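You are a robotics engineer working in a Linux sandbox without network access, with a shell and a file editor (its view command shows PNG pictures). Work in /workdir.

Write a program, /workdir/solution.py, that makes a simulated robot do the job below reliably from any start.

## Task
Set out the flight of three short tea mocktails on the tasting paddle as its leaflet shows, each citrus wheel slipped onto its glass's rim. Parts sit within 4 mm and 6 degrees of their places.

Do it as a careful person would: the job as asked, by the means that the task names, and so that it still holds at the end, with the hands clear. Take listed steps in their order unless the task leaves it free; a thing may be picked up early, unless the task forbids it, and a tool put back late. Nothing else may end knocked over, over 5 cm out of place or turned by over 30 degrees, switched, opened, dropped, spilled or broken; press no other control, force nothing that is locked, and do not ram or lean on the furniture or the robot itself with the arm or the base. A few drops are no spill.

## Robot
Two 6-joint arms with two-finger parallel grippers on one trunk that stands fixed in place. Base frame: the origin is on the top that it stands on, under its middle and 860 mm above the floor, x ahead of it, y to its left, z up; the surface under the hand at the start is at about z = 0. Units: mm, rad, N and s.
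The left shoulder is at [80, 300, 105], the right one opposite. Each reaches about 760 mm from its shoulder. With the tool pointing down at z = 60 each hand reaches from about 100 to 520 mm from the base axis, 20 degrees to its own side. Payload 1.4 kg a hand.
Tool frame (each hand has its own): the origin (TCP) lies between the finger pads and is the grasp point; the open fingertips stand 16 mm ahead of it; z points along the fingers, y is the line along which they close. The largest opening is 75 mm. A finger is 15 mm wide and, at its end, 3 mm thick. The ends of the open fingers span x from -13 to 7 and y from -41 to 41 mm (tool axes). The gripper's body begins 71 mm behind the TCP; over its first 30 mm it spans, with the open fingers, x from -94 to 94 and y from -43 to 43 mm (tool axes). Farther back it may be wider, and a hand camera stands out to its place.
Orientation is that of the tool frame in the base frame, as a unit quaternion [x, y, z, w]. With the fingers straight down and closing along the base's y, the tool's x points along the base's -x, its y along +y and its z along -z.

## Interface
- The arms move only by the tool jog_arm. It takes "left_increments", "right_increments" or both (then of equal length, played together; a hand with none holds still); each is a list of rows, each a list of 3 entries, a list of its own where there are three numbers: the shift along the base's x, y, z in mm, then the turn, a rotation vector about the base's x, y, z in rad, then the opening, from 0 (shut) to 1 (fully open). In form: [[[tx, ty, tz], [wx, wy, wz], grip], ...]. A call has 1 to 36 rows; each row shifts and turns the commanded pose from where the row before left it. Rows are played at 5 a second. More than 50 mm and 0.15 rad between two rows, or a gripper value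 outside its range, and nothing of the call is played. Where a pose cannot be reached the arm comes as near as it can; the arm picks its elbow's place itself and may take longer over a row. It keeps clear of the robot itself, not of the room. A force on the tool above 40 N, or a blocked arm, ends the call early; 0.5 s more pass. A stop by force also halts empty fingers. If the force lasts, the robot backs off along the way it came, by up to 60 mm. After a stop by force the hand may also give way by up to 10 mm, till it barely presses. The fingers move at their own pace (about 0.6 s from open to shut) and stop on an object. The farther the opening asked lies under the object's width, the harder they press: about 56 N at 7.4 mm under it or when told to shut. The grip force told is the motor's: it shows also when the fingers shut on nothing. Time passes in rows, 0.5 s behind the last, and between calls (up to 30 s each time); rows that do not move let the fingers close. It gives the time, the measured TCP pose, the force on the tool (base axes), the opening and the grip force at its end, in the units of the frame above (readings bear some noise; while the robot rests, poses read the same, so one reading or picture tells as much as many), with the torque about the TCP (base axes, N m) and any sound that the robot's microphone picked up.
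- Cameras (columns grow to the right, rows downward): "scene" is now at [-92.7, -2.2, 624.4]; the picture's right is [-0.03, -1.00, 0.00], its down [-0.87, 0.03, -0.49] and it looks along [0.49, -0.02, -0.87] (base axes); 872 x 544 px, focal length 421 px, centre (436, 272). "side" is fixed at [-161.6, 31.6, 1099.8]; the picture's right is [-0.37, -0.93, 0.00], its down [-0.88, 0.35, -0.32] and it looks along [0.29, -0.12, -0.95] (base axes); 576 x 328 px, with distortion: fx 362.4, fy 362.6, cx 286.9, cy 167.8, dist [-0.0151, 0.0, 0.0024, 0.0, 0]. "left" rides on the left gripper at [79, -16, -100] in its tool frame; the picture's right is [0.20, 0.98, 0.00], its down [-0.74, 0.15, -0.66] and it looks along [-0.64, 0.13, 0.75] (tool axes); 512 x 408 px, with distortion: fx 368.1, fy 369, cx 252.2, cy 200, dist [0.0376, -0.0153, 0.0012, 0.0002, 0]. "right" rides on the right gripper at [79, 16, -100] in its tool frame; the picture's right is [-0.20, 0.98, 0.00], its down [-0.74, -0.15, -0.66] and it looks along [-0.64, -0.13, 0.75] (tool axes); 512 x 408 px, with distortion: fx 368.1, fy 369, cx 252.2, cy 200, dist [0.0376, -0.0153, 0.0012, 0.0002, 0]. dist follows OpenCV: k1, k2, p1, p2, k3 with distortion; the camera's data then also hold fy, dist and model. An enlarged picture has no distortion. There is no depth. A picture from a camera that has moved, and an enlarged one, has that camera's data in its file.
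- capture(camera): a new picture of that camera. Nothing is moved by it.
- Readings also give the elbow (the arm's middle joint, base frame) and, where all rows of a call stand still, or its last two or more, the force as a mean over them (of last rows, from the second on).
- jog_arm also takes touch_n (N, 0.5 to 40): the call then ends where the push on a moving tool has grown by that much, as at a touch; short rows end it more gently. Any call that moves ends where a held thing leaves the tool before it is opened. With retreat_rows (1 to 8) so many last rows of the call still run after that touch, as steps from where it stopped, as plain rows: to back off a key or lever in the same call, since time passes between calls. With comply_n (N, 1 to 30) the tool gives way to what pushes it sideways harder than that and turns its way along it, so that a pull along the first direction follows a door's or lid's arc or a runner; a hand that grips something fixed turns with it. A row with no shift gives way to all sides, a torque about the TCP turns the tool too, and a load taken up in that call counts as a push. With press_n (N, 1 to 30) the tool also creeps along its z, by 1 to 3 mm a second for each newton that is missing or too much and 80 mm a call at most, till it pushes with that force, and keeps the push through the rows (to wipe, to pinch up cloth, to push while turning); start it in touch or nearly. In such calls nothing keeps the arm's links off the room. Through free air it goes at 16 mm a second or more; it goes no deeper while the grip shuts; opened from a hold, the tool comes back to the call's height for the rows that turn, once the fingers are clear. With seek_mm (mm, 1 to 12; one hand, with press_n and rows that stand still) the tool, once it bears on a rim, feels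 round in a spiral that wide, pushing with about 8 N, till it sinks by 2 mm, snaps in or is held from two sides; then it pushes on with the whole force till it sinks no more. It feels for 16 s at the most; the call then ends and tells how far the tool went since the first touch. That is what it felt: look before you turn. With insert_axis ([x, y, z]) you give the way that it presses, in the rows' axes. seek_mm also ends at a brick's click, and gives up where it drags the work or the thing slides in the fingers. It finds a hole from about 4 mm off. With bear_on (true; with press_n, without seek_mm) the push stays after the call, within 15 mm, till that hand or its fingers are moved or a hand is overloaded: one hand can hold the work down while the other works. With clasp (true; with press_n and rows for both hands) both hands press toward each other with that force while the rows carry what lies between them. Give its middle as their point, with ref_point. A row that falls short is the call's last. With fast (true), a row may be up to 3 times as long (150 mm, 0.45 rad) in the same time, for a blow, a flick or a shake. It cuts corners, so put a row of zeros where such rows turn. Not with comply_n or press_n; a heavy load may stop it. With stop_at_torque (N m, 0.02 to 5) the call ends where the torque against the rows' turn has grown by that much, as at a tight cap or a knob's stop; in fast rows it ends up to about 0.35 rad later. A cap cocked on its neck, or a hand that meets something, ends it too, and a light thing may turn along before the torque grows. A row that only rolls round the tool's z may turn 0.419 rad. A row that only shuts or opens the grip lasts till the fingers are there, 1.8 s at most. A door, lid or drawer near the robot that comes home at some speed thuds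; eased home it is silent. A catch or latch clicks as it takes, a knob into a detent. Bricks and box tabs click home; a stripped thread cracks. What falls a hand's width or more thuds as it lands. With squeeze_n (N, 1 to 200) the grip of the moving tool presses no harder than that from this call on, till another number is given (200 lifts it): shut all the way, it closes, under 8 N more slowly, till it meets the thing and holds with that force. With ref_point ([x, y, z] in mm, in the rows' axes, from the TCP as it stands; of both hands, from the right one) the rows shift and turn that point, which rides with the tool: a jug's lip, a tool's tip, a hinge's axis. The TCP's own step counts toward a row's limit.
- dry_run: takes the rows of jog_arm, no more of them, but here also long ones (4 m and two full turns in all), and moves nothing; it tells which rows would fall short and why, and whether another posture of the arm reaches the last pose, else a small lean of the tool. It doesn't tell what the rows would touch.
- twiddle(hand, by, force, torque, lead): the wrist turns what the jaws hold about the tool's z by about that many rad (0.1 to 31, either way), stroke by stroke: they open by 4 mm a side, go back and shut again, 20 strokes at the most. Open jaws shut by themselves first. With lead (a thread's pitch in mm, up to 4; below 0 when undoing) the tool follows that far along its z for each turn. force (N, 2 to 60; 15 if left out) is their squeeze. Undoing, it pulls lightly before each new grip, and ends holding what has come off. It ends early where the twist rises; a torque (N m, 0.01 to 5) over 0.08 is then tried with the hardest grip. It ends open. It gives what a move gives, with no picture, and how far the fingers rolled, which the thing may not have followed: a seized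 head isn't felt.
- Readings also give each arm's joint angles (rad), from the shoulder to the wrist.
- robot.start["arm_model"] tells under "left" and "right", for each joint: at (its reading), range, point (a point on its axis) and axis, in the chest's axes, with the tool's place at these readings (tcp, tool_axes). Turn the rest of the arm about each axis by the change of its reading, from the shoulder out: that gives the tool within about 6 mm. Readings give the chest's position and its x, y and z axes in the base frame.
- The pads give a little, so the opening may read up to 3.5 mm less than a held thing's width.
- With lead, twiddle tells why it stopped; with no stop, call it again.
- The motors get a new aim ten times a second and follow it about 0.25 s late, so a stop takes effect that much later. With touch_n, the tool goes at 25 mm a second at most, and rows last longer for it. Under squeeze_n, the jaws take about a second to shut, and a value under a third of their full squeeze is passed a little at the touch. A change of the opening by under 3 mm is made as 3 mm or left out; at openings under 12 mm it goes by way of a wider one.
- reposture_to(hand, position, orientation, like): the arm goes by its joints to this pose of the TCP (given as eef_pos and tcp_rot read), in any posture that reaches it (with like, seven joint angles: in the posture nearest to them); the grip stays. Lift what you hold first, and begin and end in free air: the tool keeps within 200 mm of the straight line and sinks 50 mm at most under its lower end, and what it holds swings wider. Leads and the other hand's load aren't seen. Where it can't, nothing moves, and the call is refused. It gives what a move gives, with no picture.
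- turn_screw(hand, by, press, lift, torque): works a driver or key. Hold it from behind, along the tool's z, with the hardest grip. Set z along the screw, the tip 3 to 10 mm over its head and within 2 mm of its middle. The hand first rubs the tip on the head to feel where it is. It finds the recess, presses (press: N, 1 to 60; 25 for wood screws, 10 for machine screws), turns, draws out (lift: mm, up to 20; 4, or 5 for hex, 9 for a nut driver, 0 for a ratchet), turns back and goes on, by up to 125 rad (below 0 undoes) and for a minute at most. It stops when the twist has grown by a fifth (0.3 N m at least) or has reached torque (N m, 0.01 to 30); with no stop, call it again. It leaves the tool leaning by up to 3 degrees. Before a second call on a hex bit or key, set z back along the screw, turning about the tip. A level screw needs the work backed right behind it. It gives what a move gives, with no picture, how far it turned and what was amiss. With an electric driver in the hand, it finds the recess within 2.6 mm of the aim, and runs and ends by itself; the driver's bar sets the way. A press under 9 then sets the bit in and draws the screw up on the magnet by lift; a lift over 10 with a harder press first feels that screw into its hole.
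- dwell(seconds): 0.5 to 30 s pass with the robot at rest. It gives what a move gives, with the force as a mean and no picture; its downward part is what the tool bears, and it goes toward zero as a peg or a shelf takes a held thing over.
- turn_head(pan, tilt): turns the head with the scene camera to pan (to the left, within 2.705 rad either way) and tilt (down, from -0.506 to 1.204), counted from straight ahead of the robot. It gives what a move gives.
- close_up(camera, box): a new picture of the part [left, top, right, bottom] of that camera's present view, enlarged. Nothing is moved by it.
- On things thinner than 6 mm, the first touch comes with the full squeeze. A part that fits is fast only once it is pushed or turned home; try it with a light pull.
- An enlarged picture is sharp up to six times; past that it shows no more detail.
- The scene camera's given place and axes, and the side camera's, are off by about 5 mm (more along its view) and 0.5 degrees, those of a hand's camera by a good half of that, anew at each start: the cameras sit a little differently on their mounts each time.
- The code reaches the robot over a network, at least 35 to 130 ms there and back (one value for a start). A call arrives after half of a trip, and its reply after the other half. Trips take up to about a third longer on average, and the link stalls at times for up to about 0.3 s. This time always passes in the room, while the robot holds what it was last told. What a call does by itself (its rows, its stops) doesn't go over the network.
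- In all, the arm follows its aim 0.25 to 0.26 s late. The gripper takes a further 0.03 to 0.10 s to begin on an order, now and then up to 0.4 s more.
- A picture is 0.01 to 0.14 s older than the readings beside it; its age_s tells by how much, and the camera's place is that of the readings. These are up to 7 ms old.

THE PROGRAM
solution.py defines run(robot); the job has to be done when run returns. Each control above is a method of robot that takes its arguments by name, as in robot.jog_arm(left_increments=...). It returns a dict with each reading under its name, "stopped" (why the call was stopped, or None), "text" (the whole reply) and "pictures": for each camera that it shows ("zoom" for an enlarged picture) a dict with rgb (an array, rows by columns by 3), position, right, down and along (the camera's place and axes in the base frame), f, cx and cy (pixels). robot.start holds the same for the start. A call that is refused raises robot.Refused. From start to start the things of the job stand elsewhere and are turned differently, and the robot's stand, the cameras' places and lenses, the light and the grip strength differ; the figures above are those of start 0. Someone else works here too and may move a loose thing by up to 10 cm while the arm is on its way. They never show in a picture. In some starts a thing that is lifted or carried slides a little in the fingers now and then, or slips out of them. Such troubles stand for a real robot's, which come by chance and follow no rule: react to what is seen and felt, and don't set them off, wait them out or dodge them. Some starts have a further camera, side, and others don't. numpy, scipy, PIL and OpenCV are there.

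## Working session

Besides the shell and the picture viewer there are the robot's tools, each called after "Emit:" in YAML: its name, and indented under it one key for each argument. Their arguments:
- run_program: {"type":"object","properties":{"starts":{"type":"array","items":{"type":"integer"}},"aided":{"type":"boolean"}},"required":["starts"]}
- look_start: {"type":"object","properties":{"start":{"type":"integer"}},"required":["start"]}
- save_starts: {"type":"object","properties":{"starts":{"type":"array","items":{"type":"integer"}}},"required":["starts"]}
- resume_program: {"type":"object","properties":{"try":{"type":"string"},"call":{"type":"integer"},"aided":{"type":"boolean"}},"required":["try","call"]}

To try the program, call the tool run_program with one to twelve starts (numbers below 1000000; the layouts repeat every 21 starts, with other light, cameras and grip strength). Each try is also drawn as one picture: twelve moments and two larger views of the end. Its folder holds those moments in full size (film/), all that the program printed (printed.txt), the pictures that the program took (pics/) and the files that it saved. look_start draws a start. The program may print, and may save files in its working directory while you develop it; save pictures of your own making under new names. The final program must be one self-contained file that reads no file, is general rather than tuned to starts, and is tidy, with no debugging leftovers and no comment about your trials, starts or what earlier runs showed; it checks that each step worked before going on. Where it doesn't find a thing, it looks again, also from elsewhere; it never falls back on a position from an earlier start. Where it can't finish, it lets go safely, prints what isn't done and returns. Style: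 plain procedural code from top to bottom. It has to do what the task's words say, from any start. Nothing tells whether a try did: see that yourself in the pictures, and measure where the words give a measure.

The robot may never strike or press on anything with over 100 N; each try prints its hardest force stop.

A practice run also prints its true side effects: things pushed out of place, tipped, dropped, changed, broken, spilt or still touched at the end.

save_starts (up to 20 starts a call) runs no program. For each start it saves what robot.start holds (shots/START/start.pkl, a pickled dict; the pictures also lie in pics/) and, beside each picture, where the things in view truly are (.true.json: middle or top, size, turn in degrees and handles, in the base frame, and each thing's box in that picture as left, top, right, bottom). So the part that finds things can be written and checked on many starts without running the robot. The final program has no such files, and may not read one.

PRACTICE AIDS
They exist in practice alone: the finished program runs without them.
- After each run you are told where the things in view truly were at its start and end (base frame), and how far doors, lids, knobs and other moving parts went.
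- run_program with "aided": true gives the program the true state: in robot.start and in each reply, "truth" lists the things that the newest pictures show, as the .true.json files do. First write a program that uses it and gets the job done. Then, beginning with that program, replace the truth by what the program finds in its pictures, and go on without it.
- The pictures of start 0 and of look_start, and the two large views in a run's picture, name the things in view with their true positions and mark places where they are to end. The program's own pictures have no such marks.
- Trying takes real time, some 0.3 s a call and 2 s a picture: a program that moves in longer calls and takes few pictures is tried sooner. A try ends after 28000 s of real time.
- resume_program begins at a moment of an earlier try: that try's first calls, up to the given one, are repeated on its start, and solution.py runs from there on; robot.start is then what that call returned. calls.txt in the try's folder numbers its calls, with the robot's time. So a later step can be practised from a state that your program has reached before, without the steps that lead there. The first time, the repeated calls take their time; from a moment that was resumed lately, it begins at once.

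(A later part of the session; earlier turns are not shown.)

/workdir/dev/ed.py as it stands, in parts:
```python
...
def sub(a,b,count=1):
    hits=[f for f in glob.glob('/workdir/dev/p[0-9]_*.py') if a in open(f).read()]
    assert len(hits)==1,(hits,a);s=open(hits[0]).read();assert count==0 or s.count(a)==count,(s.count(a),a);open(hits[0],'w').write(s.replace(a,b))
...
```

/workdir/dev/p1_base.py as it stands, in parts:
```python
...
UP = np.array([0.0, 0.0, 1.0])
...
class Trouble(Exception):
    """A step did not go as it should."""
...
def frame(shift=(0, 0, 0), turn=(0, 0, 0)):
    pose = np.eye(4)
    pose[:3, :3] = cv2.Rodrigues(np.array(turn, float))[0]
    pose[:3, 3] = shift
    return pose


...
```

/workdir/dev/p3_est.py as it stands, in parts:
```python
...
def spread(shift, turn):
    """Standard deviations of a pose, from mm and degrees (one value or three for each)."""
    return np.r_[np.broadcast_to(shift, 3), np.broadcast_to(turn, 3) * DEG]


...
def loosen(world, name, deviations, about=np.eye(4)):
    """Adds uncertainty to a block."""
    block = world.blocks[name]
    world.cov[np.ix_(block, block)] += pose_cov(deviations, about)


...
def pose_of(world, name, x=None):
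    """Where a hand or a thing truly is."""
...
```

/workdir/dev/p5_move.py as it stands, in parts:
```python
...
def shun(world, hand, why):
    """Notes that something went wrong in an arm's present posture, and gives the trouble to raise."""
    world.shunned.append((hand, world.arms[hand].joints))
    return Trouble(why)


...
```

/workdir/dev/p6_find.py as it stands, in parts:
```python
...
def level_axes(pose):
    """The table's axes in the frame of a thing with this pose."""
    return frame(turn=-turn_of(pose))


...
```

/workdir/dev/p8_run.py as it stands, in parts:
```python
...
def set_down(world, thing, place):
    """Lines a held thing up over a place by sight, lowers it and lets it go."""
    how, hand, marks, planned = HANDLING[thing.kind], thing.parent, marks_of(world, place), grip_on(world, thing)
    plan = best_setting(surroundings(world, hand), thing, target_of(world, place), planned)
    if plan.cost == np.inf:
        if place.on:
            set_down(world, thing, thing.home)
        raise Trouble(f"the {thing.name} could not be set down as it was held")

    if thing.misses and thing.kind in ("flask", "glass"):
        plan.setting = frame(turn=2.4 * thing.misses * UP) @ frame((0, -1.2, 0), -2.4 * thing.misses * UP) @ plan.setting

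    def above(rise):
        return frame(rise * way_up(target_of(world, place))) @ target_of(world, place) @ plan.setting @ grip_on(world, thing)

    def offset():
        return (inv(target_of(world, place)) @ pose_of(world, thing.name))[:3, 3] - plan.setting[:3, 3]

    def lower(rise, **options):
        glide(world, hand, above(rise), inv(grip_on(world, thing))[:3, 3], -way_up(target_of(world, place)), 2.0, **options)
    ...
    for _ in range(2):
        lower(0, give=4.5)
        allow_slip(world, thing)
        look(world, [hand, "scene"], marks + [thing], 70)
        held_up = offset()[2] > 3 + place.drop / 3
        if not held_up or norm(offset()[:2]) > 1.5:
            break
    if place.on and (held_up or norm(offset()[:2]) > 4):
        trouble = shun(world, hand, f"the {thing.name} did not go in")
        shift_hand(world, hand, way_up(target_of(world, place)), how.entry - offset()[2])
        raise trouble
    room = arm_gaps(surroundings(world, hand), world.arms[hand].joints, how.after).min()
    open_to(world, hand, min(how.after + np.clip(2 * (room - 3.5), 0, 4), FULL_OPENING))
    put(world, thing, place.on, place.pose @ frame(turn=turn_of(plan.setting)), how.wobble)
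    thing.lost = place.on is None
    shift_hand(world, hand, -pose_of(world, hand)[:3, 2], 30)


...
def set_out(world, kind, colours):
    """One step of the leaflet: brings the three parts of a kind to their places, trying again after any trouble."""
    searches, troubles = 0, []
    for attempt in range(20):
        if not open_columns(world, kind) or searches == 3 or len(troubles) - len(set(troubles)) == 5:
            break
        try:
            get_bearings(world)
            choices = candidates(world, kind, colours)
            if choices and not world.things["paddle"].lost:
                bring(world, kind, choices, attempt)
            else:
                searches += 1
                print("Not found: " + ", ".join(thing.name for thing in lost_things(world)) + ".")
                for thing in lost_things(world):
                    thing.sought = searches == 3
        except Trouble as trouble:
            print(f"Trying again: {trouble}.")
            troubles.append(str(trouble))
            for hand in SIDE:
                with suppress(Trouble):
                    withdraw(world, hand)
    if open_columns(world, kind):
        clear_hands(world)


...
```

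```bash
cd /workdir; cat dev/p7_job.py
```

```text
# ---------------------------------------------------------------- grasps

def tip_grip(x, z, tilt):
    """A grip with the middle of the fingertips at this point of a flat thing."""
    return frame((x, 0, z)) @ hand_turn(0, tilt * DEG) @ frame((0, 0, -15))


def rind_grip(lean, tilt):
    """A grip across a wheel: on its thin faces the fingers would come down with full force and dent it."""
    return frame(turn=(0, lean * DEG, 0)) @ hand_turn(90 * DEG, tilt * DEG) @ frame((3, 0, -1))


def tilted(tilts, leans):
    return [turn @ frame(turn=(0, -tilt * DEG, 0)) @ frame(turn=(lean * DEG, 0, 0))
            for lean in leans for turn in ANY_TURN for tilt in tilts]


ANY_TURN = [frame(turn=heading * DEG * UP) for heading in range(0, 360, 15)]
HALF_TURNS = [np.eye(4), frame(turn=np.pi * UP)]
TILTS = (-15, 0, 10, 20, 27, 34, 41, 48)
WHEEL_DROP = 9.5

# For each kind of part: the tool's poses on it; the turns that leave it the same; the poses, with their
# costs, in which it may be let go at its place; its width and the fingers' least openings before the grasp
# and after it; the squeeze; how far it is lifted from its stand and lowered into its place; its axis that
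# counts; how far it may shift and turn as it is let go; and from which slant on it is set again.
HANDLING = {
    "flask": Record(grips=[frame(44 * UP) @ hand_turn(0, tilt * DEG) for tilt in TILTS + (-42, -50, -75, 58, 85)],
                    turns=ANY_TURN, settings=[(turn, 0) for turn in ANY_TURN],
                    width=38, before=58, after=52, squeeze=30, lift=14, entry=10,
                    axis=2, wobble=spread(1.5, (3, 3, 0)), slant=5.7),
    "glass": Record(grips=[frame(86 * UP) @ hand_turn(0, tilt * DEG) for tilt in TILTS],
                    turns=ANY_TURN, settings=[(turn, 0) for turn in ANY_TURN],
                    width=58, before=75, after=72, squeeze=20, lift=12, entry=6,
                    axis=2, wobble=spread(1.5, (3, 3, 0)), slant=5.7),
    "ball": Record(grips=[hand_turn(0, 0) @ frame((1, 0, -8))], turns=tilted((10, -5, 25, 40, -20, -35), (0, -12, 12)),
                   settings=[(frame(rise * UP) @ turn, 0.5 * rise) for turn in tilted((-10, 5, 15, 22, 30, 40), [0])
                             for rise in (0, 4, 8)],
                   width=30, before=44, after=35, squeeze=12, lift=15, entry=25,
                   axis=None, wobble=spread(1.5, 0), slant=None),
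    "wheel": Record(grips=[rind_grip(lean, tilt) for lean in (0, -13, 13, -26, 26) for tilt in TILTS[:6]],
                    turns=HALF_TURNS,
                    settings=[(frame((-1.2, 0, -WHEEL_DROP), (0, lean * DEG, 0)) @ frame(WHEEL_DROP * UP) @ turn, abs(lean))
                              for turn in HALF_TURNS for lean in (0, -2.5, 2.5)],
                    width=40, before=58, after=54, squeeze=7, lift=30, entry=28 - WHEEL_DROP,
                    axis=1, wobble=spread(1.5, (1, 3, 3)), slant=5.2),
    "card": Record(grips=[turn @ tip_grip(x, 35.5, tilt) for turn in HALF_TURNS for x in (-22, -19, -10)
                          for tilt in (10, 20, 27, 31, 35, 41)],
                   turns=[np.eye(4)],
                   settings=[(frame((0, -0.4, 0), (lean * DEG, 0, 0)) @ turn, 0.6 * lean ** 2 + 40 * flipped)
                             for flipped, turn in enumerate(HALF_TURNS) for lean in (0, 1, 2, 3)],
                   width=2, before=15, after=6, squeeze=15, lift=18, entry=10,
                   axis=1, wobble=spread((1.5, 0.3, 0.3), (4, 0.5, 0.5)), slant=3.8),
}
STAND_OFF = 45.0
HOVER = 16.0
CLEARING = drum([(55, 2), (55, 30)])


def backed(tool, distance):
    return tool @ frame((0, 0, -distance))


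def way_up(pose):
    """The way in which a thing with this pose leaves its place: along its own axis, unless it lies on its side."""
    return pose[:3, 2] if pose[2, 2] > 0.9 else UP


def chain_cost(model, stages, limit):
    """The summed cost of some poses, each with its opening and load; given up once it passes limit."""
    postures, total = [], 0.0
    for tool, _, _ in stages:
        postures.append(joints_for(model, tool))
        if joint_room(postures[-1]) < model.margins.room:
            return np.inf
    for joints, (_, width, load) in zip(postures, stages):
        total += pose_cost(model, joints, width, load)
        if total >= limit:
            return np.inf
    return total


def best_taking(model, thing, source, grip):
    """The cheapest turn of a grip about a thing at source."""
    how, best = HANDLING[thing.kind], Record(cost=np.inf)
    for turn in how.turns:
        tool = source @ turn @ grip
        stages = [(tool, how.before, ()), (backed(tool, STAND_OFF / 2), how.before, ()),
                  (backed(tool, STAND_OFF), how.before, ()), (frame(how.lift * way_up(source)) @ tool, how.width, ())]
        cost = chain_cost(model, stages, best.cost)
        if cost < best.cost:
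            best = Record(cost=cost, hand=model.hand, turn=turn, grip=grip)
    return best


def best_setting(model, thing, target, grip):
    """The cheapest way to let go of a thing at target, with the tool at grip on it."""
    how, best = HANDLING[thing.kind], Record(cost=np.inf)
    load = [(inv(grip), body) for body in thing.shape.solids]
    for setting, extra in how.settings:
        tool = target @ setting @ grip
        stages = [(tool, how.after, ()), (backed(tool, 15), how.after, ()), (backed(tool, 30), how.after, ()),
                  (frame((how.entry + HOVER) * way_up(target)) @ tool, how.width, load)]
        cost = extra + chain_cost(model, stages, best.cost - extra)
        if cost < best.cost:
            best = Record(cost=cost, setting=setting)
    return best


def best_carry(world, thing, source, target, margins):
    """The hand and the grip that suit both the taking at source and the letting go at target."""
    best = Record(cost=np.inf)
    for hand in SIDE:
        model = surroundings(world, hand, thing, margins)
        for grip in HANDLING[thing.kind].grips:
            taking = best_taking(model, thing, source, grip)
            if taking.cost < best.cost:
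                taking.cost += best_setting(model, thing, target, grip).cost
                best = taking if taking.cost < best.cost else best
    return best


def place_of(world, kind, column):
    """What a part goes on, the part's pose on that, and how far over this pose it is let go."""
    if kind == "ball":
        return Record(on=world.done["glass", column], pose=frame(27 * UP), drop=51.0)
    if kind == "wheel":
        return Record(on=world.done["glass", column], pose=frame((27, 0, 86.4), (0, 13 * DEG, 0)), drop=WHEEL_DROP)
    hollow = {"flask": FLASK_WELL, "glass": GLASS_WELL, "card": SLOT}[kind]
    return Record(on="paddle", pose=frame((COLUMNS[column], hollow.y, hollow.floor)), drop=0.0)


def target_of(world, place):
    return pose_of(world, place.on) @ place.pose @ frame(place.drop * UP)


def stopover(world, thing, place, margins):
    """A free place, on the table or on a stand, by way of which a thing can get where no single carry reaches.

    Gives that place and the plan for the carry to it, or None.
    """
    if thing.shape.stand:
        poses = [world.things[name].home.pose for (kind, _), name in world.done.items() if kind == thing.kind]
    else:
        room, spots = surroundings(world, "left", thing).room, world.random.uniform((120, -250), (400, 250), (40, 2))
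        rests = FLASK_ON_SIDE if lean_of(pose_of(world, thing.name)) > 1 and thing.kind == "flask" else [frame(thing.shape.height * UP)]
        poses = [frame((x, y, 0)) @ rest for x, y in spots if gaps([(frame((x, y, 0)), CLEARING)], room).min() > 0
                 for rest in world.random.permutation(rests)[:4]]
    for pose in poses:
        if best_carry(world, thing, pose, target_of(world, place), margins).cost < np.inf:
            plan = best_carry(world, thing, pose_of(world, thing.name), pose, margins)
            if plan.cost < np.inf:
                return Record(on=None, pose=pose, drop=0.0), plan
    return None
```

```bash
cd /workdir; sed -n 112,200p dev/p3_est.py; cat dev/ed.py; cat dev/build.sh; cat dev/mock.py
```

```text
def given_pose(picture):
    pose = np.eye(4)
    pose[:3, :3] = Rotation.from_matrix(np.array([picture[axis] for axis in ("right", "down", "along")]).T).as_matrix()
    pose[:3, 3] = picture["position"]
    return pose


def new_world(robot):
    world = Record(robot=robot, x=np.zeros(0), cov=np.zeros((0, 0)), blocks={}, things={}, done={}, arms={}, cameras={},
                   fixtures=list(FIXTURES), shunned=[], random=np.random.default_rng(0))
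    for number, (kind, colour) in enumerate(THINGS):
        name = f"{kind} {number}" if THINGS.count((kind, colour)) > 1 else f"{colour} {kind}" if colour else kind
        world.things[name] = Record(name=name, kind=kind, colour=colour, shape=SHAPES[kind], stand=[], parent=None,
                                    lost=True, sought=False, dropped=False, refuted=[])
    for hand in SIDE:
        world.arms[hand] = Record(joints=np.zeros(6), grip=1.0, known=False)
        set_block(world, hand + " zero", np.array([1.2, 1.5, 1.5, 2.5, 2.5, 2.5]) * DEG)
        set_block(world, hand + " play", JOINT_PLAY)
        set_block(world, hand + " foot", spread((9, 9, 3), (0.7, 0.7, 0)))
        set_block(world, hand + " camera", spread(2.7, 0.35))
    set_block(world, "scene camera", spread((4, 4, 9), 0.5))
    note_readings(world, robot.start)
    robot.turn_head(pan=0.0, tilt=1.07)
    pictures = {**robot.start["pictures"], **robot.capture(camera="scene")["pictures"]}
    for camera in ("scene", *SIDE):
        picture, carrier = pictures[camera], pose_of(world, camera if camera in SIDE else None)
        world.cameras[camera] = Record(mount=inv(carrier) @ given_pose(picture), f=picture["f"],
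                                       centre=np.array([picture["cx"], picture["cy"]]),
                                       size=np.array(picture["rgb"].shape[1::-1]))
    return world


# ---------------------------------------------------------------- what stands where

def hand_bodies(hand, tool, width, with_camera=True):
    bodies = [(tool @ frame((0, side * width / 2, 0)), body) for side in (-1, 1) for body in FINGER_SOLIDS[side]]
    return bodies + [(tool, body) for body in HAND_SOLIDS + CAMERA_SOLIDS[hand] * with_camera]


UPPER_ARM, FOREARM, WRIST = [drum([(radius, -25), (radius, length + 20)]) for radius, length in zip((38, 40, 42), LINKS)]
WRIST_MOTOR = drum([(37, 25), (37, 92)], frame(LINKS[2] * UP, (0, -90 * DEG, 0)))
ARM_FOOT = drum([(44, 0), (44, 120)])
# The room that the robot keeps free over the plate under each arm.
PLATE_ROOM = solid([point + (0, y, 0) for y in (-73, 73) for radius, z in ((25, 10), (42, 30), (49, 44), (42, 58), (30, 70), (10, 80))
                    for point in ring(radius, z, 12)])
# The table, the robot's pole with its foot, and the space beyond the work area, where the leaflet leans.
FIXTURES = [(np.eye(4), body) for body in (
    box((-500, 900), (-900, 900), (-50, 0)), drum([(56, 0), (56, 40)]), box((-130, 36), (-36, 36), (0, 600)),
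    solid([(x + 0.45 * z, y, z) for x in (500, 900) for y in (-900, 900) for z in (0, 500)]),
    box((-500, 900), (710, 900), (0, 600)), box((-500, 900), (-900, -710), (0, 600)))]


def arm_bodies(foot, joints):
    """The arm's foot, its three links and the motor on its wrist."""
    points = arm_points(foot, joints)
    pitch = np.cumsum(joints[1:4]) - [0, ELBOW_BEND, 0]
    return [(foot, ARM_FOOT)] + [(frame(points[k], joints[0] * UP) @ frame(turn=(0, pitch[k], 0)), body)
                                 for k, body in zip((0, 1, 2, 2), (UPPER_ARM, FOREARM, WRIST, WRIST_MOTOR))]


def robot_bodies(world, hand, with_camera=True):
    model, arm = arm_model(world, hand), world.arms[hand]
    return arm_bodies(model.foot, arm.joints + model.errors) + hand_bodies(hand, pose_of(world, hand), arm.width, with_camera)


def known_things(world):
    """The things whose places are known: not lost, and not on something that is lost."""
    def lost(name):
        return name in world.things and (world.things[name].lost or lost(world.things[name].parent))
    return [thing for thing in world.things.values() if not lost(thing.name)]


def held_by(world, hand):
    return [thing for thing in known_things(world) if thing.parent == hand]


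def thing_bodies(world, things):
    poses = [pose_of(world, thing.name) for thing in things]
    return [(pose, body) for pose, thing in zip(poses, things) for body in thing.shape.solids + thing.stand]


def hidden(points, eye, bodies, margin=1.5):
    """Which points have one of the bodies between themselves and the eye."""
    blocked = np.zeros(len(points), bool)
    for pose, body in bodies:
        back = inv(pose)
        at_eye = body.planes[:, :3] @ carried(back, eye) + body.planes[:, 3] - margin
        at_point = carried(back, points) @ body.planes[:, :3].T + body.planes[:, 3] - margin
import glob
def sub(a,b,count=1):
    hits=[f for f in glob.glob('/workdir/dev/p[0-9]_*.py') if a in open(f).read()]
    assert len(hits)==1,(hits,a);s=open(hits[0]).read();assert count==0 or s.count(a)==count,(s.count(a),a);open(hits[0],'w').write(s.replace(a,b))
def between(a,b,new):
    "replace from a up to (not including) b; b=None: to the end of the file"
    hits=[f for f in glob.glob('/workdir/dev/p[0-9]_*.py') if a in open(f).read()]
    assert len(hits)==1,(hits,a);s=open(hits[0]).read();i=s.index(a);j=len(s) if b is None else s.index(b,i+1);open(hits[0],'w').write(s[:i]+new+s[j:])
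#!/bin/bash
# build.sh [extra python line]: dev build of solution.py
cd /workdir; cat dev/p[0-9]_*.py dev/dbg.py > solution.py; echo "$1" >> solution.py; cat dev/logw.py >> solution.py; python3 -m py_compile solution.py && echo built
"mock.py [-m] starts...: kinematic dry run of the whole job (no vision), to test the planner. -m: things displaced by up to 10 cm"
exec(open('/workdir/dev/off.py').read())
import traceback
class Mock(Replayer):
    def __init__(s,start):
        s.start=s.scene=start;s.q={h:read_joints(h,start) for h in SIDE};s.cmd={h:forward(FEET[h],s.q[h]) for h in SIDE};s.w={h:75. for h in SIDE};s.rows=0;s.calls=0;s.hold=0
    def reply(s):
        r={'stopped':None}
        for h in SIDE:
            a,b,c,d,e,f=s.q[h];sg=SIDE[h]
            r[h+'_joint angles']=[-sg*a,b,0,c,d,np.pi/2-sg*e,-sg*f];r[h+'_eef_pos']=s.cmd[h][:3,3].copy();r[h+'_width']=s.w[h];r[h+'_grasp_force']=10
        return r
    def jog_arm(s,**k):
        s.calls+=1
        for h in SIDE:
            for t,w,g in k.get(h+'_increments',[]):
                assert norm(t)<50 and norm(w)<.15
                s.cmd[h]=frame(s.cmd[h][:3,3]+t,w)@frame(turn=turn_of(s.cmd[h]));s.q[h]=inverse(FEET[h],s.cmd[h]);s.w[h]=75*g if g else s.hold-1;s.rows+=1
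                if joint_room(s.q[h])<-0.003: out.append('LIMIT%.2f'%joint_room(s.q[h]))
        return s.reply()
def find(w,pics,th):
    th.stand=th.shape.stand
    if hasattr(th,'pose'): put(w,th,None,th.pose,spread(.1,.1));return
    t=match_truth(w,shot_truth(S)).get(th.name)
    if t is None:
        if th.kind=='ball': put(w,th,None,frame((100,430,15)),spread(.1,.1))
        return
    P=truth_pose(t)
    if MOVE and th.kind in('flask','glass','ball'):
        T=shot_truth(S);others=[b for o in known_things(w) for b in thing_bodies(w,[o])]+[(truth_pose(u),b) for u in T if u is not t and u['centre']!=t['centre'] and kind_of(u['name']) in SHAPES for b in SHAPES[kind_of(u['name'])].solids+SHAPES[kind_of(u['name'])].stand]+FIXTURES[1:]+[(f,PLATE_ROOM) for f in FEET.values()]
        if RNG.random()<.4:
          for _ in range(30):
            a=RNG.uniform(0,7);Q=frame(RNG.uniform(50,100)*np.array([np.cos(a),np.sin(a),0]))@P
            if gaps([(Q,b) for b in th.shape.solids],packed(others)).min()>15 and Q[0,3]>30: P=Q;break
    put(w,th,None,P,spread(.1,.1))
def take_picture(*a): return None
def verdict(*a,**k): return True
def observe_fingers(*a): return True
def search(w,u):
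    for t in lost_things(w): t.sought=True
_take=take;_travel=travel;_nw=new_world;_bs=best_setting;_sd=set_down;out=[]
def new_world(r):
    global W;W=_nw(r);return W
def take(w,t,plan):
    w.robot.hold=HANDLING[t.kind].width;out.append('%s%d%s%d/%.0f'%(t.kind[0],t.column,plan.hand[0].upper(),round(np.arccos(-(plan.turn @ plan.grip)[2, 2]) / DEG),plan.cost));return _take(w,t,plan)
def set_down(w,t,p):
    _sd(w,t,p)
    if p.on is None: out.append('RELAY')
    elif t.kind=='card': out[-1]+='l%.0f'%(lean_of(t.pose)/DEG)+'F'*int(t.pose[0,0]<0)
def travel(w,h,g):
    global LAST;LAST=(h,g);t=time.time();r=_travel(w,h,g)
    if time.time()-t>4: out.append('(%.0fs)'%(time.time()-t))
    return r
_print=print
def print(*a):
    if 'is set out' not in a[0]: out.append('{%s}'%a[0])
if __name__=='__main__':
  MOVE='-m' in sys.argv
  for S in [int(a) for a in sys.argv[1:] if a[0]!='-']:
    RNG=np.random.default_rng(S);S%=21
    out.clear();t0=time.time();R=Mock(pickle.load(open(f'/workdir/shots/{S}/start.pkl','rb')))
    try: run(R)
    except Exception as e:
        out.append('!! '+traceback.format_exc()[-700:])
    _print(S,' '.join(out)[:900],'%.0fs'%(time.time()-t0),R.calls,flush=True)
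```

```bash
cd /workdir; cat > tmp/e32.py <<'EOF'
from ed import *
sub("lost=True, sought=False, dropped=False, refuted=[])","lost=True, sought=False, dropped=False, refuted=[], misses=0)")
sub('''        raise Trouble(f"the {thing.name} could not be set down as it was held")

    if thing.misses and thing.kind in ("flask", "glass"):
        plan.setting = frame(turn=2.4 * thing.misses * UP) @ frame((0, -1.2, 0), -2.4 * thing.misses * UP) @ plan.setting
''','''        raise Trouble(f"the {thing.name} could not be set down as it was held")
    if thing.misses and place.on and thing.kind in ("flask", "glass"):
        # After a miss, aim a little beside the well's middle, each time to another side.
        plan.setting = frame(1.2 * np.array([np.sin(2.4 * thing.misses), -np.cos(2.4 * thing.misses), 0])) @ plan.setting
''')
sub('''        trouble = shun(world, hand, f"the {thing.name} did not go in")
''','''        trouble = shun(world, hand, f"the {thing.name} did not go in")
        thing.misses += 1
        loosen(world, "paddle", spread((0.7, 0.7, 0), (0, 0, 0.3)), level_axes(pose_of(world, "paddle")))
''')
sub("len(troubles) - len(set(troubles)) == 5","len(troubles) - len(set(troubles)) == 8")
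EOF
PYTHONPATH=dev python3 tmp/e32.py; grep -n "def loosen" -A12 dev/p3_est.py; grep -n "def level_axes" -A6 dev/p*.py; grep -n "loosen(" dev/p*.py; cat dev/off.py
export OMP_NUM_THREADS=1 OPENBLAS_NUM_THREADS=1
(python3 dev/mock.py 0 2 4 6 8 10 12 14 16 18 > tmp/mockA.txt 2>&1 &) ; (python3 dev/mock.py 1 3 5 7 9 11 13 15 17 19 > tmp/mockB.txt 2>&1 &) ; sleep 200; cat tmp/mockA.txt tmp/mockB.txt
```

```text
29:def loosen(world, name, deviations, about=np.eye(4)):
30-    """Adds uncertainty to a block."""
31-    block = world.blocks[name]
32-    world.cov[np.ix_(block, block)] += pose_cov(deviations, about)
33-
34-
35-def put(world, thing, parent, pose, deviations):
36-    """Notes that a thing is at this pose in its parent: None (the table), a hand or the paddle."""
37-    thing.parent, thing.pose, thing.lost, thing.sought = parent, pose, False, False
38-    set_block(world, thing.name, deviations)
39-
40-
41-def arm_model(world, hand, x=None):
dev/p6_find.py:58:def level_axes(pose):
dev/p6_find.py-59-    """The table's axes in the frame of a thing with this pose."""
dev/p6_find.py-60-    return frame(turn=-turn_of(pose))
dev/p6_find.py-61-
dev/p6_find.py-62-
dev/p6_find.py-63-def find_resting(world, pictures, thing, rests, play, least_score):
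dev/p6_find.py-64-    """Searches pictures for a thing that rests in one of these ways, give or take so many mm and degrees."""
dev/p3_est.py:29:def loosen(world, name, deviations, about=np.eye(4)):
dev/p3_est.py:109:        loosen(world, hand + " play", JOINT_PLAY * np.sqrt(1 - kept ** 2))
dev/p4_see.py:167:    loosen(world, thing.name, spread(shift, turn if thing.kind != "ball" else 0), grip_on(world, thing))
dev/p4_see.py:208:            loosen(world, thing.name, spread((2.5, 0.4, 1), (6, 0.7, 0.7)))
dev/p4_see.py:210:            loosen(world, thing.name, spread((3.5, 3.5, 2), (5, 5, 5 * (thing.kind == "wheel"))))
dev/p6_find.py:79:        loosen(world, thing.name, spread((50, 50, play), (play, play, 20)), level_axes(pose))
dev/p8_run.py:59:    loosen(world, thing.name, spread((3, 3, 0), (0, 0, 2)), level_axes(source))
dev/p8_run.py:133:        loosen(world, "paddle", spread((0.7, 0.7, 0), (0, 0, 0.3)), level_axes(pose_of(world, "paddle")))
"offline helpers: exec the program parts into this namespace"
import glob,json,pickle,os,sys,time
for _f in sorted(glob.glob('/workdir/dev/p[0-9]_*.py')): exec(compile(open(_f).read(),_f,'exec'))
np.set_printoptions(suppress=True,linewidth=220,precision=2)
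def load(f):
    c=json.load(open(f[:-4]+'.json')); c['rgb']=cv2.imread(f)[:,:,::-1].copy()
    if 'dist' in c:
        K=np.array([[c['f'],0,c['cx']-.5],[0,c['fy'],c['cy']-.5],[0,0,1]]);K2=K.copy();K2[1,1]=c['f']
        c['rgb']=cv2.undistort(c['rgb'],K,np.array(c['dist']),None,K2)
    return c
def calls(run):
    L=pickle.load(open(run+'/log.pkl','rb'));fs=[f for f in sorted(glob.glob(run+'/pics/*.png'),key=lambda f:int(os.path.basename(f).split('_')[0])) if '/000_' not in f];k=0;out=[]
    for i,(n,a,r) in enumerate(L):
        f=None
        if i and r.get('pictures'): f=fs[k];k+=1
        out.append((n,a,r,f))
    for cam in out[0][2]['pictures']: out[0][2]['pictures'][cam]['rgb']=np.zeros((544,872,3) if cam=='scene' else (408,512,3),'u1')
    return out
def kind_of(name): return name.split()[-1]
def true_pose(t):
    k=kind_of(t['name']);T=frame(t['centre'],t['yaw']*DEG*UP)
    return T@frame({'paddle':(-30,0,-9),'flask':(0,0,-48.5),'glass':(0,0,-45),'card':(0,0,-20),'wheel':(0,0,-0.3)}.get(k,(0,0,0)))
def overlay(pic,edge,rel,im=None,col=(0,255,0),s=1):
    im=cv2.resize(pic.rgb,None,fx=s,fy=s,interpolation=cv2.INTER_CUBIC) if im is None else im
    for u in project(pic,carried(rel,edge[:,:3]))*s-.5: cv2.circle(im,(int(u[0]*16),int(u[1]*16)),13,col,-1,16,4)
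    return im
def save(f,im): cv2.imwrite(f,np.ascontiguousarray(im[:,:,::-1]))
def tile(ims,cols,w=None):
    if w: ims=[cv2.resize(i,(w,i.shape[0]*w//i.shape[1]),interpolation=cv2.INTER_AREA) for i in ims]
    h=max(i.shape[0] for i in ims);W=max(i.shape[1] for i in ims);ims=[cv2.copyMakeBorder(i,0,h-i.shape[0],0,W-i.shape[1],0) for i in ims]
    while len(ims)%cols: ims.append(ims[0]*0)
    return np.vstack([np.hstack(ims[i:i+cols]) for i in range(0,len(ims),cols)])
class Replayer:
    "stands in for the robot in new_world"
    def __init__(s,start,scene=None): s.start=start;s.scene=scene or start
    def turn_head(s,**k): pass
    def capture(s,**k): return s.scene
def truth_pose(t):
    P=true_pose(t);return frame(P[:3,3]) if kind_of(t['name']) in('glass','ball','flask') else P
def match_truth(w,T):
    "name of the program's thing -> truth entry"
    out={};left=[t for t in T if kind_of(t['name']) in SHAPES]
    for th in w.things.values():
        c=[t for t in left if kind_of(t['name'])==th.kind and (th.kind not in('flask','wheel','card') or t['name'].startswith(th.colour))]
        if c: out[th.name]=c[0];left=[t for t in left if t is not c[0]]
    return out
def shot_truth(s):
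    T=[]
    for f in sorted(glob.glob(f'/workdir/shots/{s}/pics/*.true.json')):
        for t in json.load(open(f))['things']:
            if not any(t['name']==u['name'] and t['centre']==u['centre'] for u in T): T.append(t)
    return T
0 f0L0/1 (5s) f1R10/0 f2R10/0 g2L20/1 g1L10/1 g0L10/0 b2R10/21 b1L5/20 b0L5/20 w0R10/6 w1R20/13 w2R10/2 c0L41/10l0 c2R41/9l1 c1R27/13l2 88s 671
2 f0R15/2 f1R10/0 f2R15/1 g2L20/1 g1L10/0 g0L10/0 b2R5/20 b1L5/20 b0L10/21 w0R0/6 w1R0/6 w2R10/2 c0L41/10l0 c1R27/13l2 c2R41/9l1 79s 666
1 f0R10/0 f1R10/0 f2R10/0 g2R0/1 (21s) g1L20/1 g0L10/1 b2R5/20 b1L5/22 b0L10/21 w0R0/6 w1R0/6 w2R10/2 c2R41/11l1 c0L41/8l0 c1R27/14l2 100s 668
3 f0R10/0 f1R10/0 f2R10/0 g2R10/1 g1L20/1 g0L10/0 b2R5/20 b1L5/22 b0L5/20 w0R0/5 w1R0/5 w2R10/2 c0L41/9l0 c2R41/10l1 c1R27/14l2 77s 664
```

```bash
cd /workdir; export OMP_NUM_THREADS=1 OPENBLAS_NUM_THREADS=1; cat tmp/c6.py; grep -n "def pose_cost" -A22 dev/p5_move.py; grep -n "^AMPLE\|^SCANT" dev/p*.py; timeout 200 python3 tmp/c6.py | head -50
```

```text
exec(open('/workdir/tmp/c5.py').read().split("if __name__")[0])
W=[carried(frame((x,GLASS_WELL.y,12))@frame((27.5,0,86.4),(0,13*DEG,0)),np.vstack([np.c_[21*np.cos(th),np.full(240,y),21*np.sin(th)] for y in (-3,3)])) for x in COLUMNS]
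CP=[carried(frame((x,SLOT.y,8)),SHAPES['card'].solids[0].skin) for x in COLUMNS]
def fine(tool,width,col,hand='right'):
    sets={'g%d'%k:GP[k][GP[k][:,2]>80] for k in range(3)};sets.update({'w%d'%k:W[k] for k in range(3)});sets.update({'c%d'%k:CP[k] for k in range(3) if k!=col})
    out={}
    for n,P in sets.items():
        out[n]=min((carried(inv(pose),P)@b.planes[:,:3].T+b.planes[:,3]).max(1).min() for pose,b in hand_bodies(hand,tool,width))
    n=min(out,key=out.get);return n,out[n]
if __name__=='__main__':
 for turn in (1,0):
  for x in (-25,-22,22):
    for tilt in ((20,27,31,34,37,41) if x<0 else (-10,-20,-27,-34,-41)):
        s=''
        for rise,z in ((0,35.5),(2,35.5)):
          for lean in (0,1,2,3):
            tool=frame((0,SLOT.y,8+rise))@frame((0,-0.4,0),(lean*DEG,0,0))@HALF_TURNS[turn]@tip_grip(x,z,tilt)
            s+=' %s:%4.1f'%fine(tool,6,1)
          s+=' |'
        print('turn',turn,'x',x,'tilt',tilt,s)
145:def pose_cost(model, joints, width, load):
146-    """How tight and how awkward a posture is, or how like one that went wrong; infinite where it touches something."""
147-    found = arm_gaps(model, joints, width, load)
148-    if found.min() < model.margins.gap:
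149-        return np.inf
150-    slant = np.pi - lean_of(tool_at(model, joints)) - 10 * DEG
151-    return (3 * np.exp(-found[found < 30] / 4).sum() + 6 * np.exp(-found.min()) + np.exp(-joint_room(joints) / 0.05)
152-            + 0.1 * np.square(joints[4:]).sum() + 1.2 * slant ** 2
153-            + sum(3 * np.exp(-np.square(joints - other).sum() / 0.1) for other in model.shunned))
154-
155-
156-def raised(model, joints, height, inward=0.0, tilt=0.0, swing=0.0):
157-    """Joint readings with the tool moved to a height and toward the arm's foot, leaning forward as it must."""
158-    joints = joints + (swing, 0, 0, 0, 0, 0)
159-    tool, out = tool_at(model, joints), np.array([np.cos(joints[0]), np.sin(joints[0]), 0])
160-    place = np.r_[tool[:2, 3] - inward * out[:2], max(height, tool[2, 3])]
161-    for more in np.arange(0, 70, 5) * DEG:
162-        found = joints_for(model, frame(place, (tilt + more) * np.cross(out, UP)) @ frame(turn=turn_of(tool)))
163-        if joint_room(found) > 0.03:
164-            return found
165-    return joints
166-
167-
dev/p5_move.py:8:AMPLE, SCANT, BARE = Record(room=0.055, gap=1.0), Record(room=0.015, gap=0.5), Record(room=0.005, gap=-0.5)
turn 1 x -25 tilt 20  g1:-0.4 g1: 1.2 g1: 2.8 g1: 4.4 | g1: 0.5 g1: 2.0 g1: 3.4 g1: 5.0 |
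turn 1 x -25 tilt 27  g1: 1.9 g1: 3.5 g1: 4.9 g1: 6.2 | g1: 2.7 g1: 4.2 g1: 5.8 g1: 7.0 |
turn 1 x -25 tilt 31  g1: 3.3 g2: 4.6 g2: 5.1 g2: 5.6 | g1: 4.0 g1: 5.6 g2: 6.5 g2: 7.0 |
turn 1 x -25 tilt 34  g2: 1.8 g2: 2.7 g2: 3.1 g2: 3.6 | g2: 2.9 g2: 3.5 g2: 4.4 g2: 5.0 |
turn 1 x -25 tilt 37  g2:-0.8 g2: 0.0 g2: 0.9 g2: 1.4 | g2: 0.2 g2: 1.0 g2: 1.7 g2: 2.5 |
turn 1 x -25 tilt 41  g2:-2.3 g2:-2.0 g2:-1.6 g2:-1.3 | g2:-1.4 g2:-1.0 g2:-0.7 g2:-0.3 |
turn 1 x -22 tilt 20  g1:-0.7 g1: 0.8 g1: 2.4 g1: 4.0 | g1: 0.0 g1: 1.5 g1: 3.0 g1: 4.6 |
turn 1 x -22 tilt 27  g1: 1.3 g1: 2.9 g1: 4.2 g1: 5.7 | g1: 2.1 g1: 3.6 g1: 5.0 g1: 6.3 |
turn 1 x -22 tilt 31  g1: 2.6 g1: 4.2 g1: 5.6 g2: 6.3 | g1: 3.3 g1: 4.9 g1: 6.5 g2: 7.4 |
turn 1 x -22 tilt 34  g2: 2.3 g2: 2.7 g2: 3.2 g2: 3.7 | g2: 3.7 g2: 4.2 g2: 4.6 g2: 5.2 |
turn 1 x -22 tilt 37  g2: 0.3 g2: 0.7 g2: 1.2 g2: 1.7 | g2: 1.6 g2: 2.1 g2: 2.5 g2: 3.0 |
turn 1 x -22 tilt 41  g2:-2.4 g2:-2.1 g2:-1.7 g2:-1.3 | g2:-0.9 g2:-0.6 g2:-0.2 g2: 0.2 |
turn 1 x 22 tilt -10  g0:-8.4 g0:-7.2 g0:-5.6 g0:-3.9 | g0:-8.2 g0:-6.6 g0:-5.0 g0:-3.4 |
turn 1 x 22 tilt -20  g0:-11.4 g0:-10.7 g0:-10.0 g0:-9.2 | g0:-9.8 g0:-9.1 g0:-8.4 g0:-7.7 |
turn 1 x 22 tilt -27  g0:-16.9 g0:-17.0 g0:-16.4 g0:-15.6 | g0:-16.8 g0:-15.9 g0:-15.2 g0:-14.4 |
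turn 1 x 22 tilt -34  g0:-17.0 g0:-16.9 g0:-16.9 g0:-16.9 | g0:-17.0 g0:-17.0 g0:-17.0 g0:-16.9 |
turn 1 x 22 tilt -41  g0:-16.9 g0:-16.9 g0:-17.0 g0:-17.0 | g0:-17.0 g0:-17.0 g0:-16.9 g0:-16.9 |
turn 0 x -25 tilt 20  g1:-0.4 g1: 1.2 w0: 2.3 w0: 4.1 | g1: 0.5 g1: 2.0 w0: 2.8 w0: 4.0 |
turn 0 x -25 tilt 27  w0:-1.4 w0: 0.5 w0: 2.3 w0: 4.1 | w0:-1.4 w0: 0.4 w0: 2.3 w0: 4.0 |
turn 0 x -25 tilt 31  w0:-1.4 w0: 0.5 w0: 2.3 w0: 4.1 | w0:-1.4 w0: 0.4 w0: 2.3 w0: 4.0 |
turn 0 x -25 tilt 34  w0:-1.4 w0: 0.5 w0: 2.3 g0: 3.5 | w0:-1.4 w0: 0.5 w0: 2.3 w0: 4.0 |
turn 0 x -25 tilt 37  w0:-1.4 g0:-0.0 g0: 0.7 g0: 1.5 | w0:-1.4 w0: 0.4 g0: 1.9 g0: 2.6 |
turn 0 x -25 tilt 41  g0:-2.4 g0:-2.1 g0:-1.8 g0:-1.4 | g0:-1.5 g0:-1.2 g0:-0.9 g0:-0.4 |
turn 0 x -22 tilt 20  g1:-0.7 g1: 0.8 g1: 2.4 g1: 4.0 | g1: 0.0 g1: 1.6 g1: 3.0 g1: 4.6 |
turn 0 x -22 tilt 27  w0:-1.4 w0: 0.4 w0: 2.3 w0: 4.0 | w0:-1.4 w0: 0.4 w0: 2.2 w0: 4.0 |
turn 0 x -22 tilt 31  w0:-1.4 w0: 0.4 w0: 2.3 w0: 4.0 | w0:-1.4 w0: 0.4 w0: 2.2 w0: 4.0 |
turn 0 x -22 tilt 34  w0:-1.4 w0: 0.5 w0: 2.3 g0: 3.7 | w0:-1.4 w0: 0.4 w0: 2.2 w0: 4.0 |
turn 0 x -22 tilt 37  w0:-1.4 w0: 0.5 g0: 1.1 g0: 1.6 | w0:-1.4 w0: 0.4 w0: 2.2 g0: 3.0 |
turn 0 x -22 tilt 41  g0:-2.3 g0:-2.0 g0:-1.6 g0:-1.3 | w0:-1.4 g0:-0.7 g0:-0.3 g0: 0.0 |
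turn 0 x 22 tilt -10  g2:-8.4 g2:-7.2 g2:-5.6 g2:-3.9 | g2:-8.2 g2:-6.6 g2:-5.0 g2:-3.4 |
turn 0 x 22 tilt -20  g2:-11.4 g2:-10.7 g2:-10.0 g2:-9.3 | g2:-9.8 g2:-9.1 g2:-8.4 g2:-7.6 |
turn 0 x 22 tilt -27  g2:-17.0 g2:-16.9 g2:-16.4 g2:-15.5 | g2:-16.7 g2:-16.0 g2:-15.2 g2:-14.4 |
turn 0 x 22 tilt -34  g2:-17.0 g2:-17.0 g2:-17.0 g2:-17.0 | g2:-17.0 g2:-16.9 g2:-16.9 g2:-17.0 |
turn 0 x 22 tilt -41  g2:-17.0 g2:-17.0 g2:-16.9 g2:-17.0 | g2:-16.9 g2:-17.0 g2:-16.9 g2:-17.0 |
```

```bash
cd /workdir; export OMP_NUM_THREADS=1 OPENBLAS_NUM_THREADS=1; cat tmp/mockA.txt tmp/mockB.txt | cut -c1-200; pkill -f mock.py; PYTHONPATH=dev python3 - <<'EOF'
from ed import *
sub("for tilt in (10, 20, 27, 31, 35, 41)]","for tilt in (10, 20, 31, 35, 41)]")
EOF
(python3 dev/mock.py 14 0 2 4 6 8 10 12 16 18 > tmp/mockA.txt 2>&1 &) ; (python3 dev/mock.py 1 3 5 7 9 11 13 15 17 19 > tmp/mockB.txt 2>&1 &) ; sleep 330; cat tmp/mockA.txt tmp/mockB.txt
```

```text
0 f0L0/1 (5s) f1R10/0 f2R10/0 g2L20/1 g1L10/1 g0L10/0 b2R10/21 b1L5/20 b0L5/20 w0R10/6 w1R20/13 w2R10/2 c0L41/10l0 c2R41/9l1 c1R27/13l2 88s 671
2 f0R15/2 f1R10/0 f2R15/1 g2L20/1 g1L10/0 g0L10/0 b2R5/20 b1L5/20 b0L10/21 w0R0/6 w1R0/6 w2R10/2 c0L41/10l0 c1R27/13l2 c2R41/9l1 79s 666
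1 f0R10/0 f1R10/0 f2R10/0 g2R0/1 (21s) g1L20/1 g0L10/1 b2R5/20 b1L5/22 b0L10/21 w0R0/6 w1R0/6 w2R10/2 c2R41/11l1 c0L41/8l0 c1R27/14l2 100s 668
3 f0R10/0 f1R10/0 f2R10/0 g2R10/1 g1L20/1 g0L10/0 b2R5/20 b1L5/22 b0L5/20 w0R0/5 w1R0/5 w2R10/2 c0L41/9l0 c2R41/10l1 c1R27/14l2 77s 664
14 f2R10/1 f1R10/0 f0R10/0 g0L41/4 g1L27/1 g2L10/0 b0R5/20 b1R40/22 b2L20/21 w2R20/9 w1R13/8 w0R10/6 c0R10/23l3 c1R20/58l3F c2L41/49l1F 68s 665
0 f0L0/1 (5s) f1R10/0 f2R10/0 g2L20/1 g1L10/1 g0L10/0 b2R10/21 b1L5/20 b0L5/20 w0R10/6 w1R20/13 w2R10/2 c0L41/10l0 c2R41/9l1 c1R31/14l2 80s 671
2 f0R15/2 f1R10/0 f2R15/1 g2L20/1 g1L10/0 g0L10/0 b2R5/20 b1L5/20 b0L10/21 w0R0/6 w1R0/6 w2R10/2 c0L41/10l0 c1R31/14l2 c2R41/9l1 78s 666
4 f0L10/0 f1R27/1 f2R10/0 g2L10/0 g1L10/1 g0L10/0 b2L5/20 b1L5/20 b0L5/20 w0R13/13 w1R10/6 w2R10/2 c2L20/18l3 c0L41/11l0 c1R31/14l2 78s 667
1 f0R10/0 f1R10/0 f2R10/0 g2R0/1 (21s) g1L20/1 g0L10/1 b2R5/20 b1L5/22 b0L10/21 w0R0/6 w1R0/6 w2R10/2 c2R41/11l1 c0L41/8l0 c1R31/15l2 96s 668
3 f0R10/0 f1R10/0 f2R10/0 g2R10/1 g1L20/1 g0L10/0 b2R5/20 b1L5/22 b0L5/20 w0R0/5 w1R0/5 w2R10/2 c0L41/9l0 c2R41/10l1 c1R31/15l2 69s 664
5 f0R42/5 f1R10/0 f2R10/0 g2L10/0 g1L10/0 g0L0/1 b2L5/20 b1L5/21 b0L37/26 w0R10/6 w1R0/6 w2R10/2 c0L41/10l0 c2R41/9l1 c1R31/15l2 76s 667
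7 f0R42/7 f1R20/0 f2R10/0 g2L10/0 g1L20/1 g0L10/0 b2L5/20 b0L5/20 b1L5/20 w0R20/7 w1R0/6 w2R10/2 c2L20/18l3 c0L41/10l0 c1R31/14l2 77s 666
```

```bash
cd /workdir; export OMP_NUM_THREADS=1 OPENBLAS_NUM_THREADS=1; cat tmp/c5.py | head -40; timeout 250 python3 tmp/c5.py 029 2>&1 | cut -c1-260 | head -40
```

```text
"model gaps at real card releases against touches"
exec(open('/workdir/dev/off.py').read())
import re
rows=[]
def fine(body):
    return body
th=np.linspace(0,2*np.pi,240)
def glass_pts(x):
    return np.vstack([np.c_[x+r*np.cos(th),GLASS_WELL.y+r*np.sin(th),np.full(len(th),12+z)] for z in list(range(12,90,3))+[90] for r in [float(GLASS_WALL(z))+.15]])
GP=[glass_pts(x) for x in COLUMNS]
def gap(tool,width,k):
    best=(99,)
    for i,(pose,b) in enumerate(hand_bodies('right',tool,width,False)):
        q=carried(inv(pose),GP[k]);d=(q@b.planes[:,:3].T+b.planes[:,3]).max(1);j=d.argmin()
        if d[j]<best[0]: best=(d[j],i,GP[k][j,2]-12,q[j])
    return best
if __name__=='__main__':
  for d in sorted(glob.glob('/workdir/runs/02[2-9]_*')):
    try: L=pickle.load(open(d+'/log.pkl','rb'));txt=open(d+'/log.txt').read()
    except Exception: continue
    TT=[r['truth'] for n,k,r in L if len(r.get('truth',[]))>12]
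    if not TT: continue
    for m in re.finditer(r'\[(\d+)\]\s+release (\w+) card \[([^\]]*)\] grip \[([^\]]*)\]',txt):
        if len(m[3].split())!=6: continue
        a=int(m[1]);six=np.array(m[3].split(),float)*spread(1,1);tip=np.array(m[4].split(),float)
        col,hand,tilt=re.findall(r'== %s card (\d) (\w+) \S+ tilt (\d+)'%m[2],txt[:m.start()])[-1];col=int(col);tilt=int(tilt)
        if norm(six[:3])>6: continue
        grip=(HALF_TURNS[1] if tip[0]>0 else np.eye(4))@tip_grip(-abs(tip[0]),tip[2],tilt)
        tool=frame((COLUMNS[col],SLOT.y,8))@nudge(six)@grip
        J=[i for i in range(a-10,min(a+9,len(L))) if L[i][0]=='jog_arm'];w=[L[i][2][hand+'_width'] for i in J if i>a][0]
        G=[gap(tool,w,k) for k in range(3)];k=int(np.argmin([g[0] for g in G]))
        gt=max(t['tilt'] for i in J for t in L[i][2]['truth'] if t['name'].endswith('glass'))
        B0=[t['centre'] for t in L[J[0]][2]['truth'] if 'ball' in t['name']];B1=[t['centre'] for t in L[J[-1]][2]['truth'] if 'ball' in t['name']]
        mv=max([x for b in B1 for x in [min([norm(np.subtract(b,c)) for c in B0]+[99])] if x<25]+[0])
        rows.append((G[k][0],'%s c%d t%d w%.0f lean%+.1f g%d:%.1f body%d z%.0f at%s%s'%(d[-11:],col,tilt,w,six[3]/DEG,k,G[k][0],G[k][1],G[k][2],G[k][3].round(0),' TOUCH%d/%.0f'%(gt,mv) if gt or mv>1.9 else '')))
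  rows.sort()
  for g,s in rows:
    if g<3.2 or 'TOUCH' in s: print(s)
  print(len(rows))
023_start14 c0 t10 w6 lean+1.3 g0:-2.2 body2 z90 at[-30. -16. -41.]
028_start67 c1 t34 w5 lean+1.3 g2:-1.9 body6 z90 at[  5. -37. -66.]
/023_start1 c1 t27 w6 lean-0.4 g1:-1.7 body2 z90 at[-38. -15. -36.] TOUCH1/9
023_start14 c1 t10 w7 lean+1.8 g1:-1.4 body5 z90 at[-32.  17. -41.]
023_start28 c2 t20 w7 lean+0.9 g2:-1.2 body5 z90 at[-38.  16. -37.] TOUCH1/9
029_start71 c0 t27 w6 lean-1.8 g0:-0.6 body1 z90 at[-39. -12. -27.]
023_start19 c2 t20 w6 lean+1.1 g2:0.0 body5 z90 at[-39.  16. -34.]
029_start77 c1 t10 w6 lean+1.6 g1:0.2 body5 z90 at[-30.  18. -38.]
023_start17 c2 t34 w7 lean-0.3 g2:0.4 body1 z90 at[-45. -14. -30.]
023_start14 c1 t20 w6 lean+1.6 g1:0.4 body5 z90 at[-39.  17. -36.]
029_start77 c0 t10 w6 lean+3.1 g0:0.4 body2 z90 at[-31. -19. -41.]
023_start28 c1 t27 w7 lean+1.1 g1:0.7 body2 z90 at[-41. -16. -33.]
023_start15 c1 t27 w6 lean+1.1 g1:0.7 body2 z90 at[-43. -17. -33.] TOUCH1/9
023_start17 c1 t27 w6 lean+0.8 g1:0.9 body2 z90 at[-41. -17. -33.]
029_start82 c2 t10 w7 lean+2.8 g2:1.0 body5 z90 at[-32.  18. -38.]
028_start55 c1 t27 w6 lean+0.2 g1:1.2 body1 z90 at[-40. -15. -29.] TOUCH1/10
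029_start82 c1 t27 w6 lean+1.4 g1:1.2 body2 z90 at[-39. -17. -33.] TOUCH0/3
023_start19 c1 t27 w6 lean+1.1 g1:1.2 body2 z90 at[-39. -17. -33.]
023_start29 c1 t27 w6 lean+1.1 g1:1.2 body1 z90 at[-40. -16. -32.]
028_start61 c2 t10 w5 lean+2.8 g2:1.2 body5 z90 at[-33.  20. -40.]
027_start49 c2 t20 w6 lean+1.8 g2:1.3 body4 z90 at[-38.  18. -35.]
029_start74 c1 t27 w6 lean+0.5 g1:1.3 body1 z90 at[-42. -16. -31.] TOUCH0/3
023_start29 c0 t27 w7 lean+1.2 g0:1.4 body1 z90 at[-40. -16. -32.]
023_start16 c1 t27 w6 lean+1.2 g1:1.5 body1 z90 at[-42. -16. -32.]
028_start57 c1 t27 w6 lean+1.8 g1:1.5 body2 z90 at[-42. -17. -33.]
028_start56 c0 t10 w6 lean+3.5 g0:1.5 body2 z90 at[-29. -19. -38.]
027_start44 c1 t27 w6 lean+0.9 g1:1.5 body1 z90 at[-39. -16. -31.]
026_start39 c2 t20 w7 lean+1.9 g2:1.6 body4 z90 at[-37.  18. -34.]
026_start34 c1 t27 w6 lean+1.5 g1:1.6 body1 z90 at[-42. -18. -34.]
023_start13 c1 t27 w6 lean+1.3 g1:1.7 body2 z90 at[-40. -17. -32.]
026_start35 c0 t10 w6 lean+3.2 g0:1.7 body2 z90 at[-32. -19. -37.]
023_start12 c1 t27 w6 lean+1.5 g1:1.7 body2 z90 at[-40. -17. -32.]
029_start78 c1 t27 w6 lean+1.0 g1:1.8 body1 z90 at[-39. -16. -31.] TOUCH1/10
023_start13 c2 t34 w6 lean+0.1 g2:1.9 body1 z90 at[-44. -16. -29.]
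023_start18 c2 t20 w5 lean+2.4 g2:2.0 body4 z90 at[-41.  19. -36.]
023_start18 c1 t34 w6 lean+0.7 g2:2.0 body6 z90 at[  9. -47. -64.]
026_start40 c1 t27 w6 lean+1.5 g1:2.1 body2 z90 at[-41. -17. -32.]
029_start81 c2 t20 w6 lean+2.3 g2:2.1 body4 z90 at[-37.  19. -34.]
029_start70 c1 t27 w6 lean+0.9 g1:2.2 body1 z90 at[-41. -17. -30.]
027_start47 c2 t20 w6 lean+2.2 g2:2.2 body4 z90 at[-36.  19. -34.]
```

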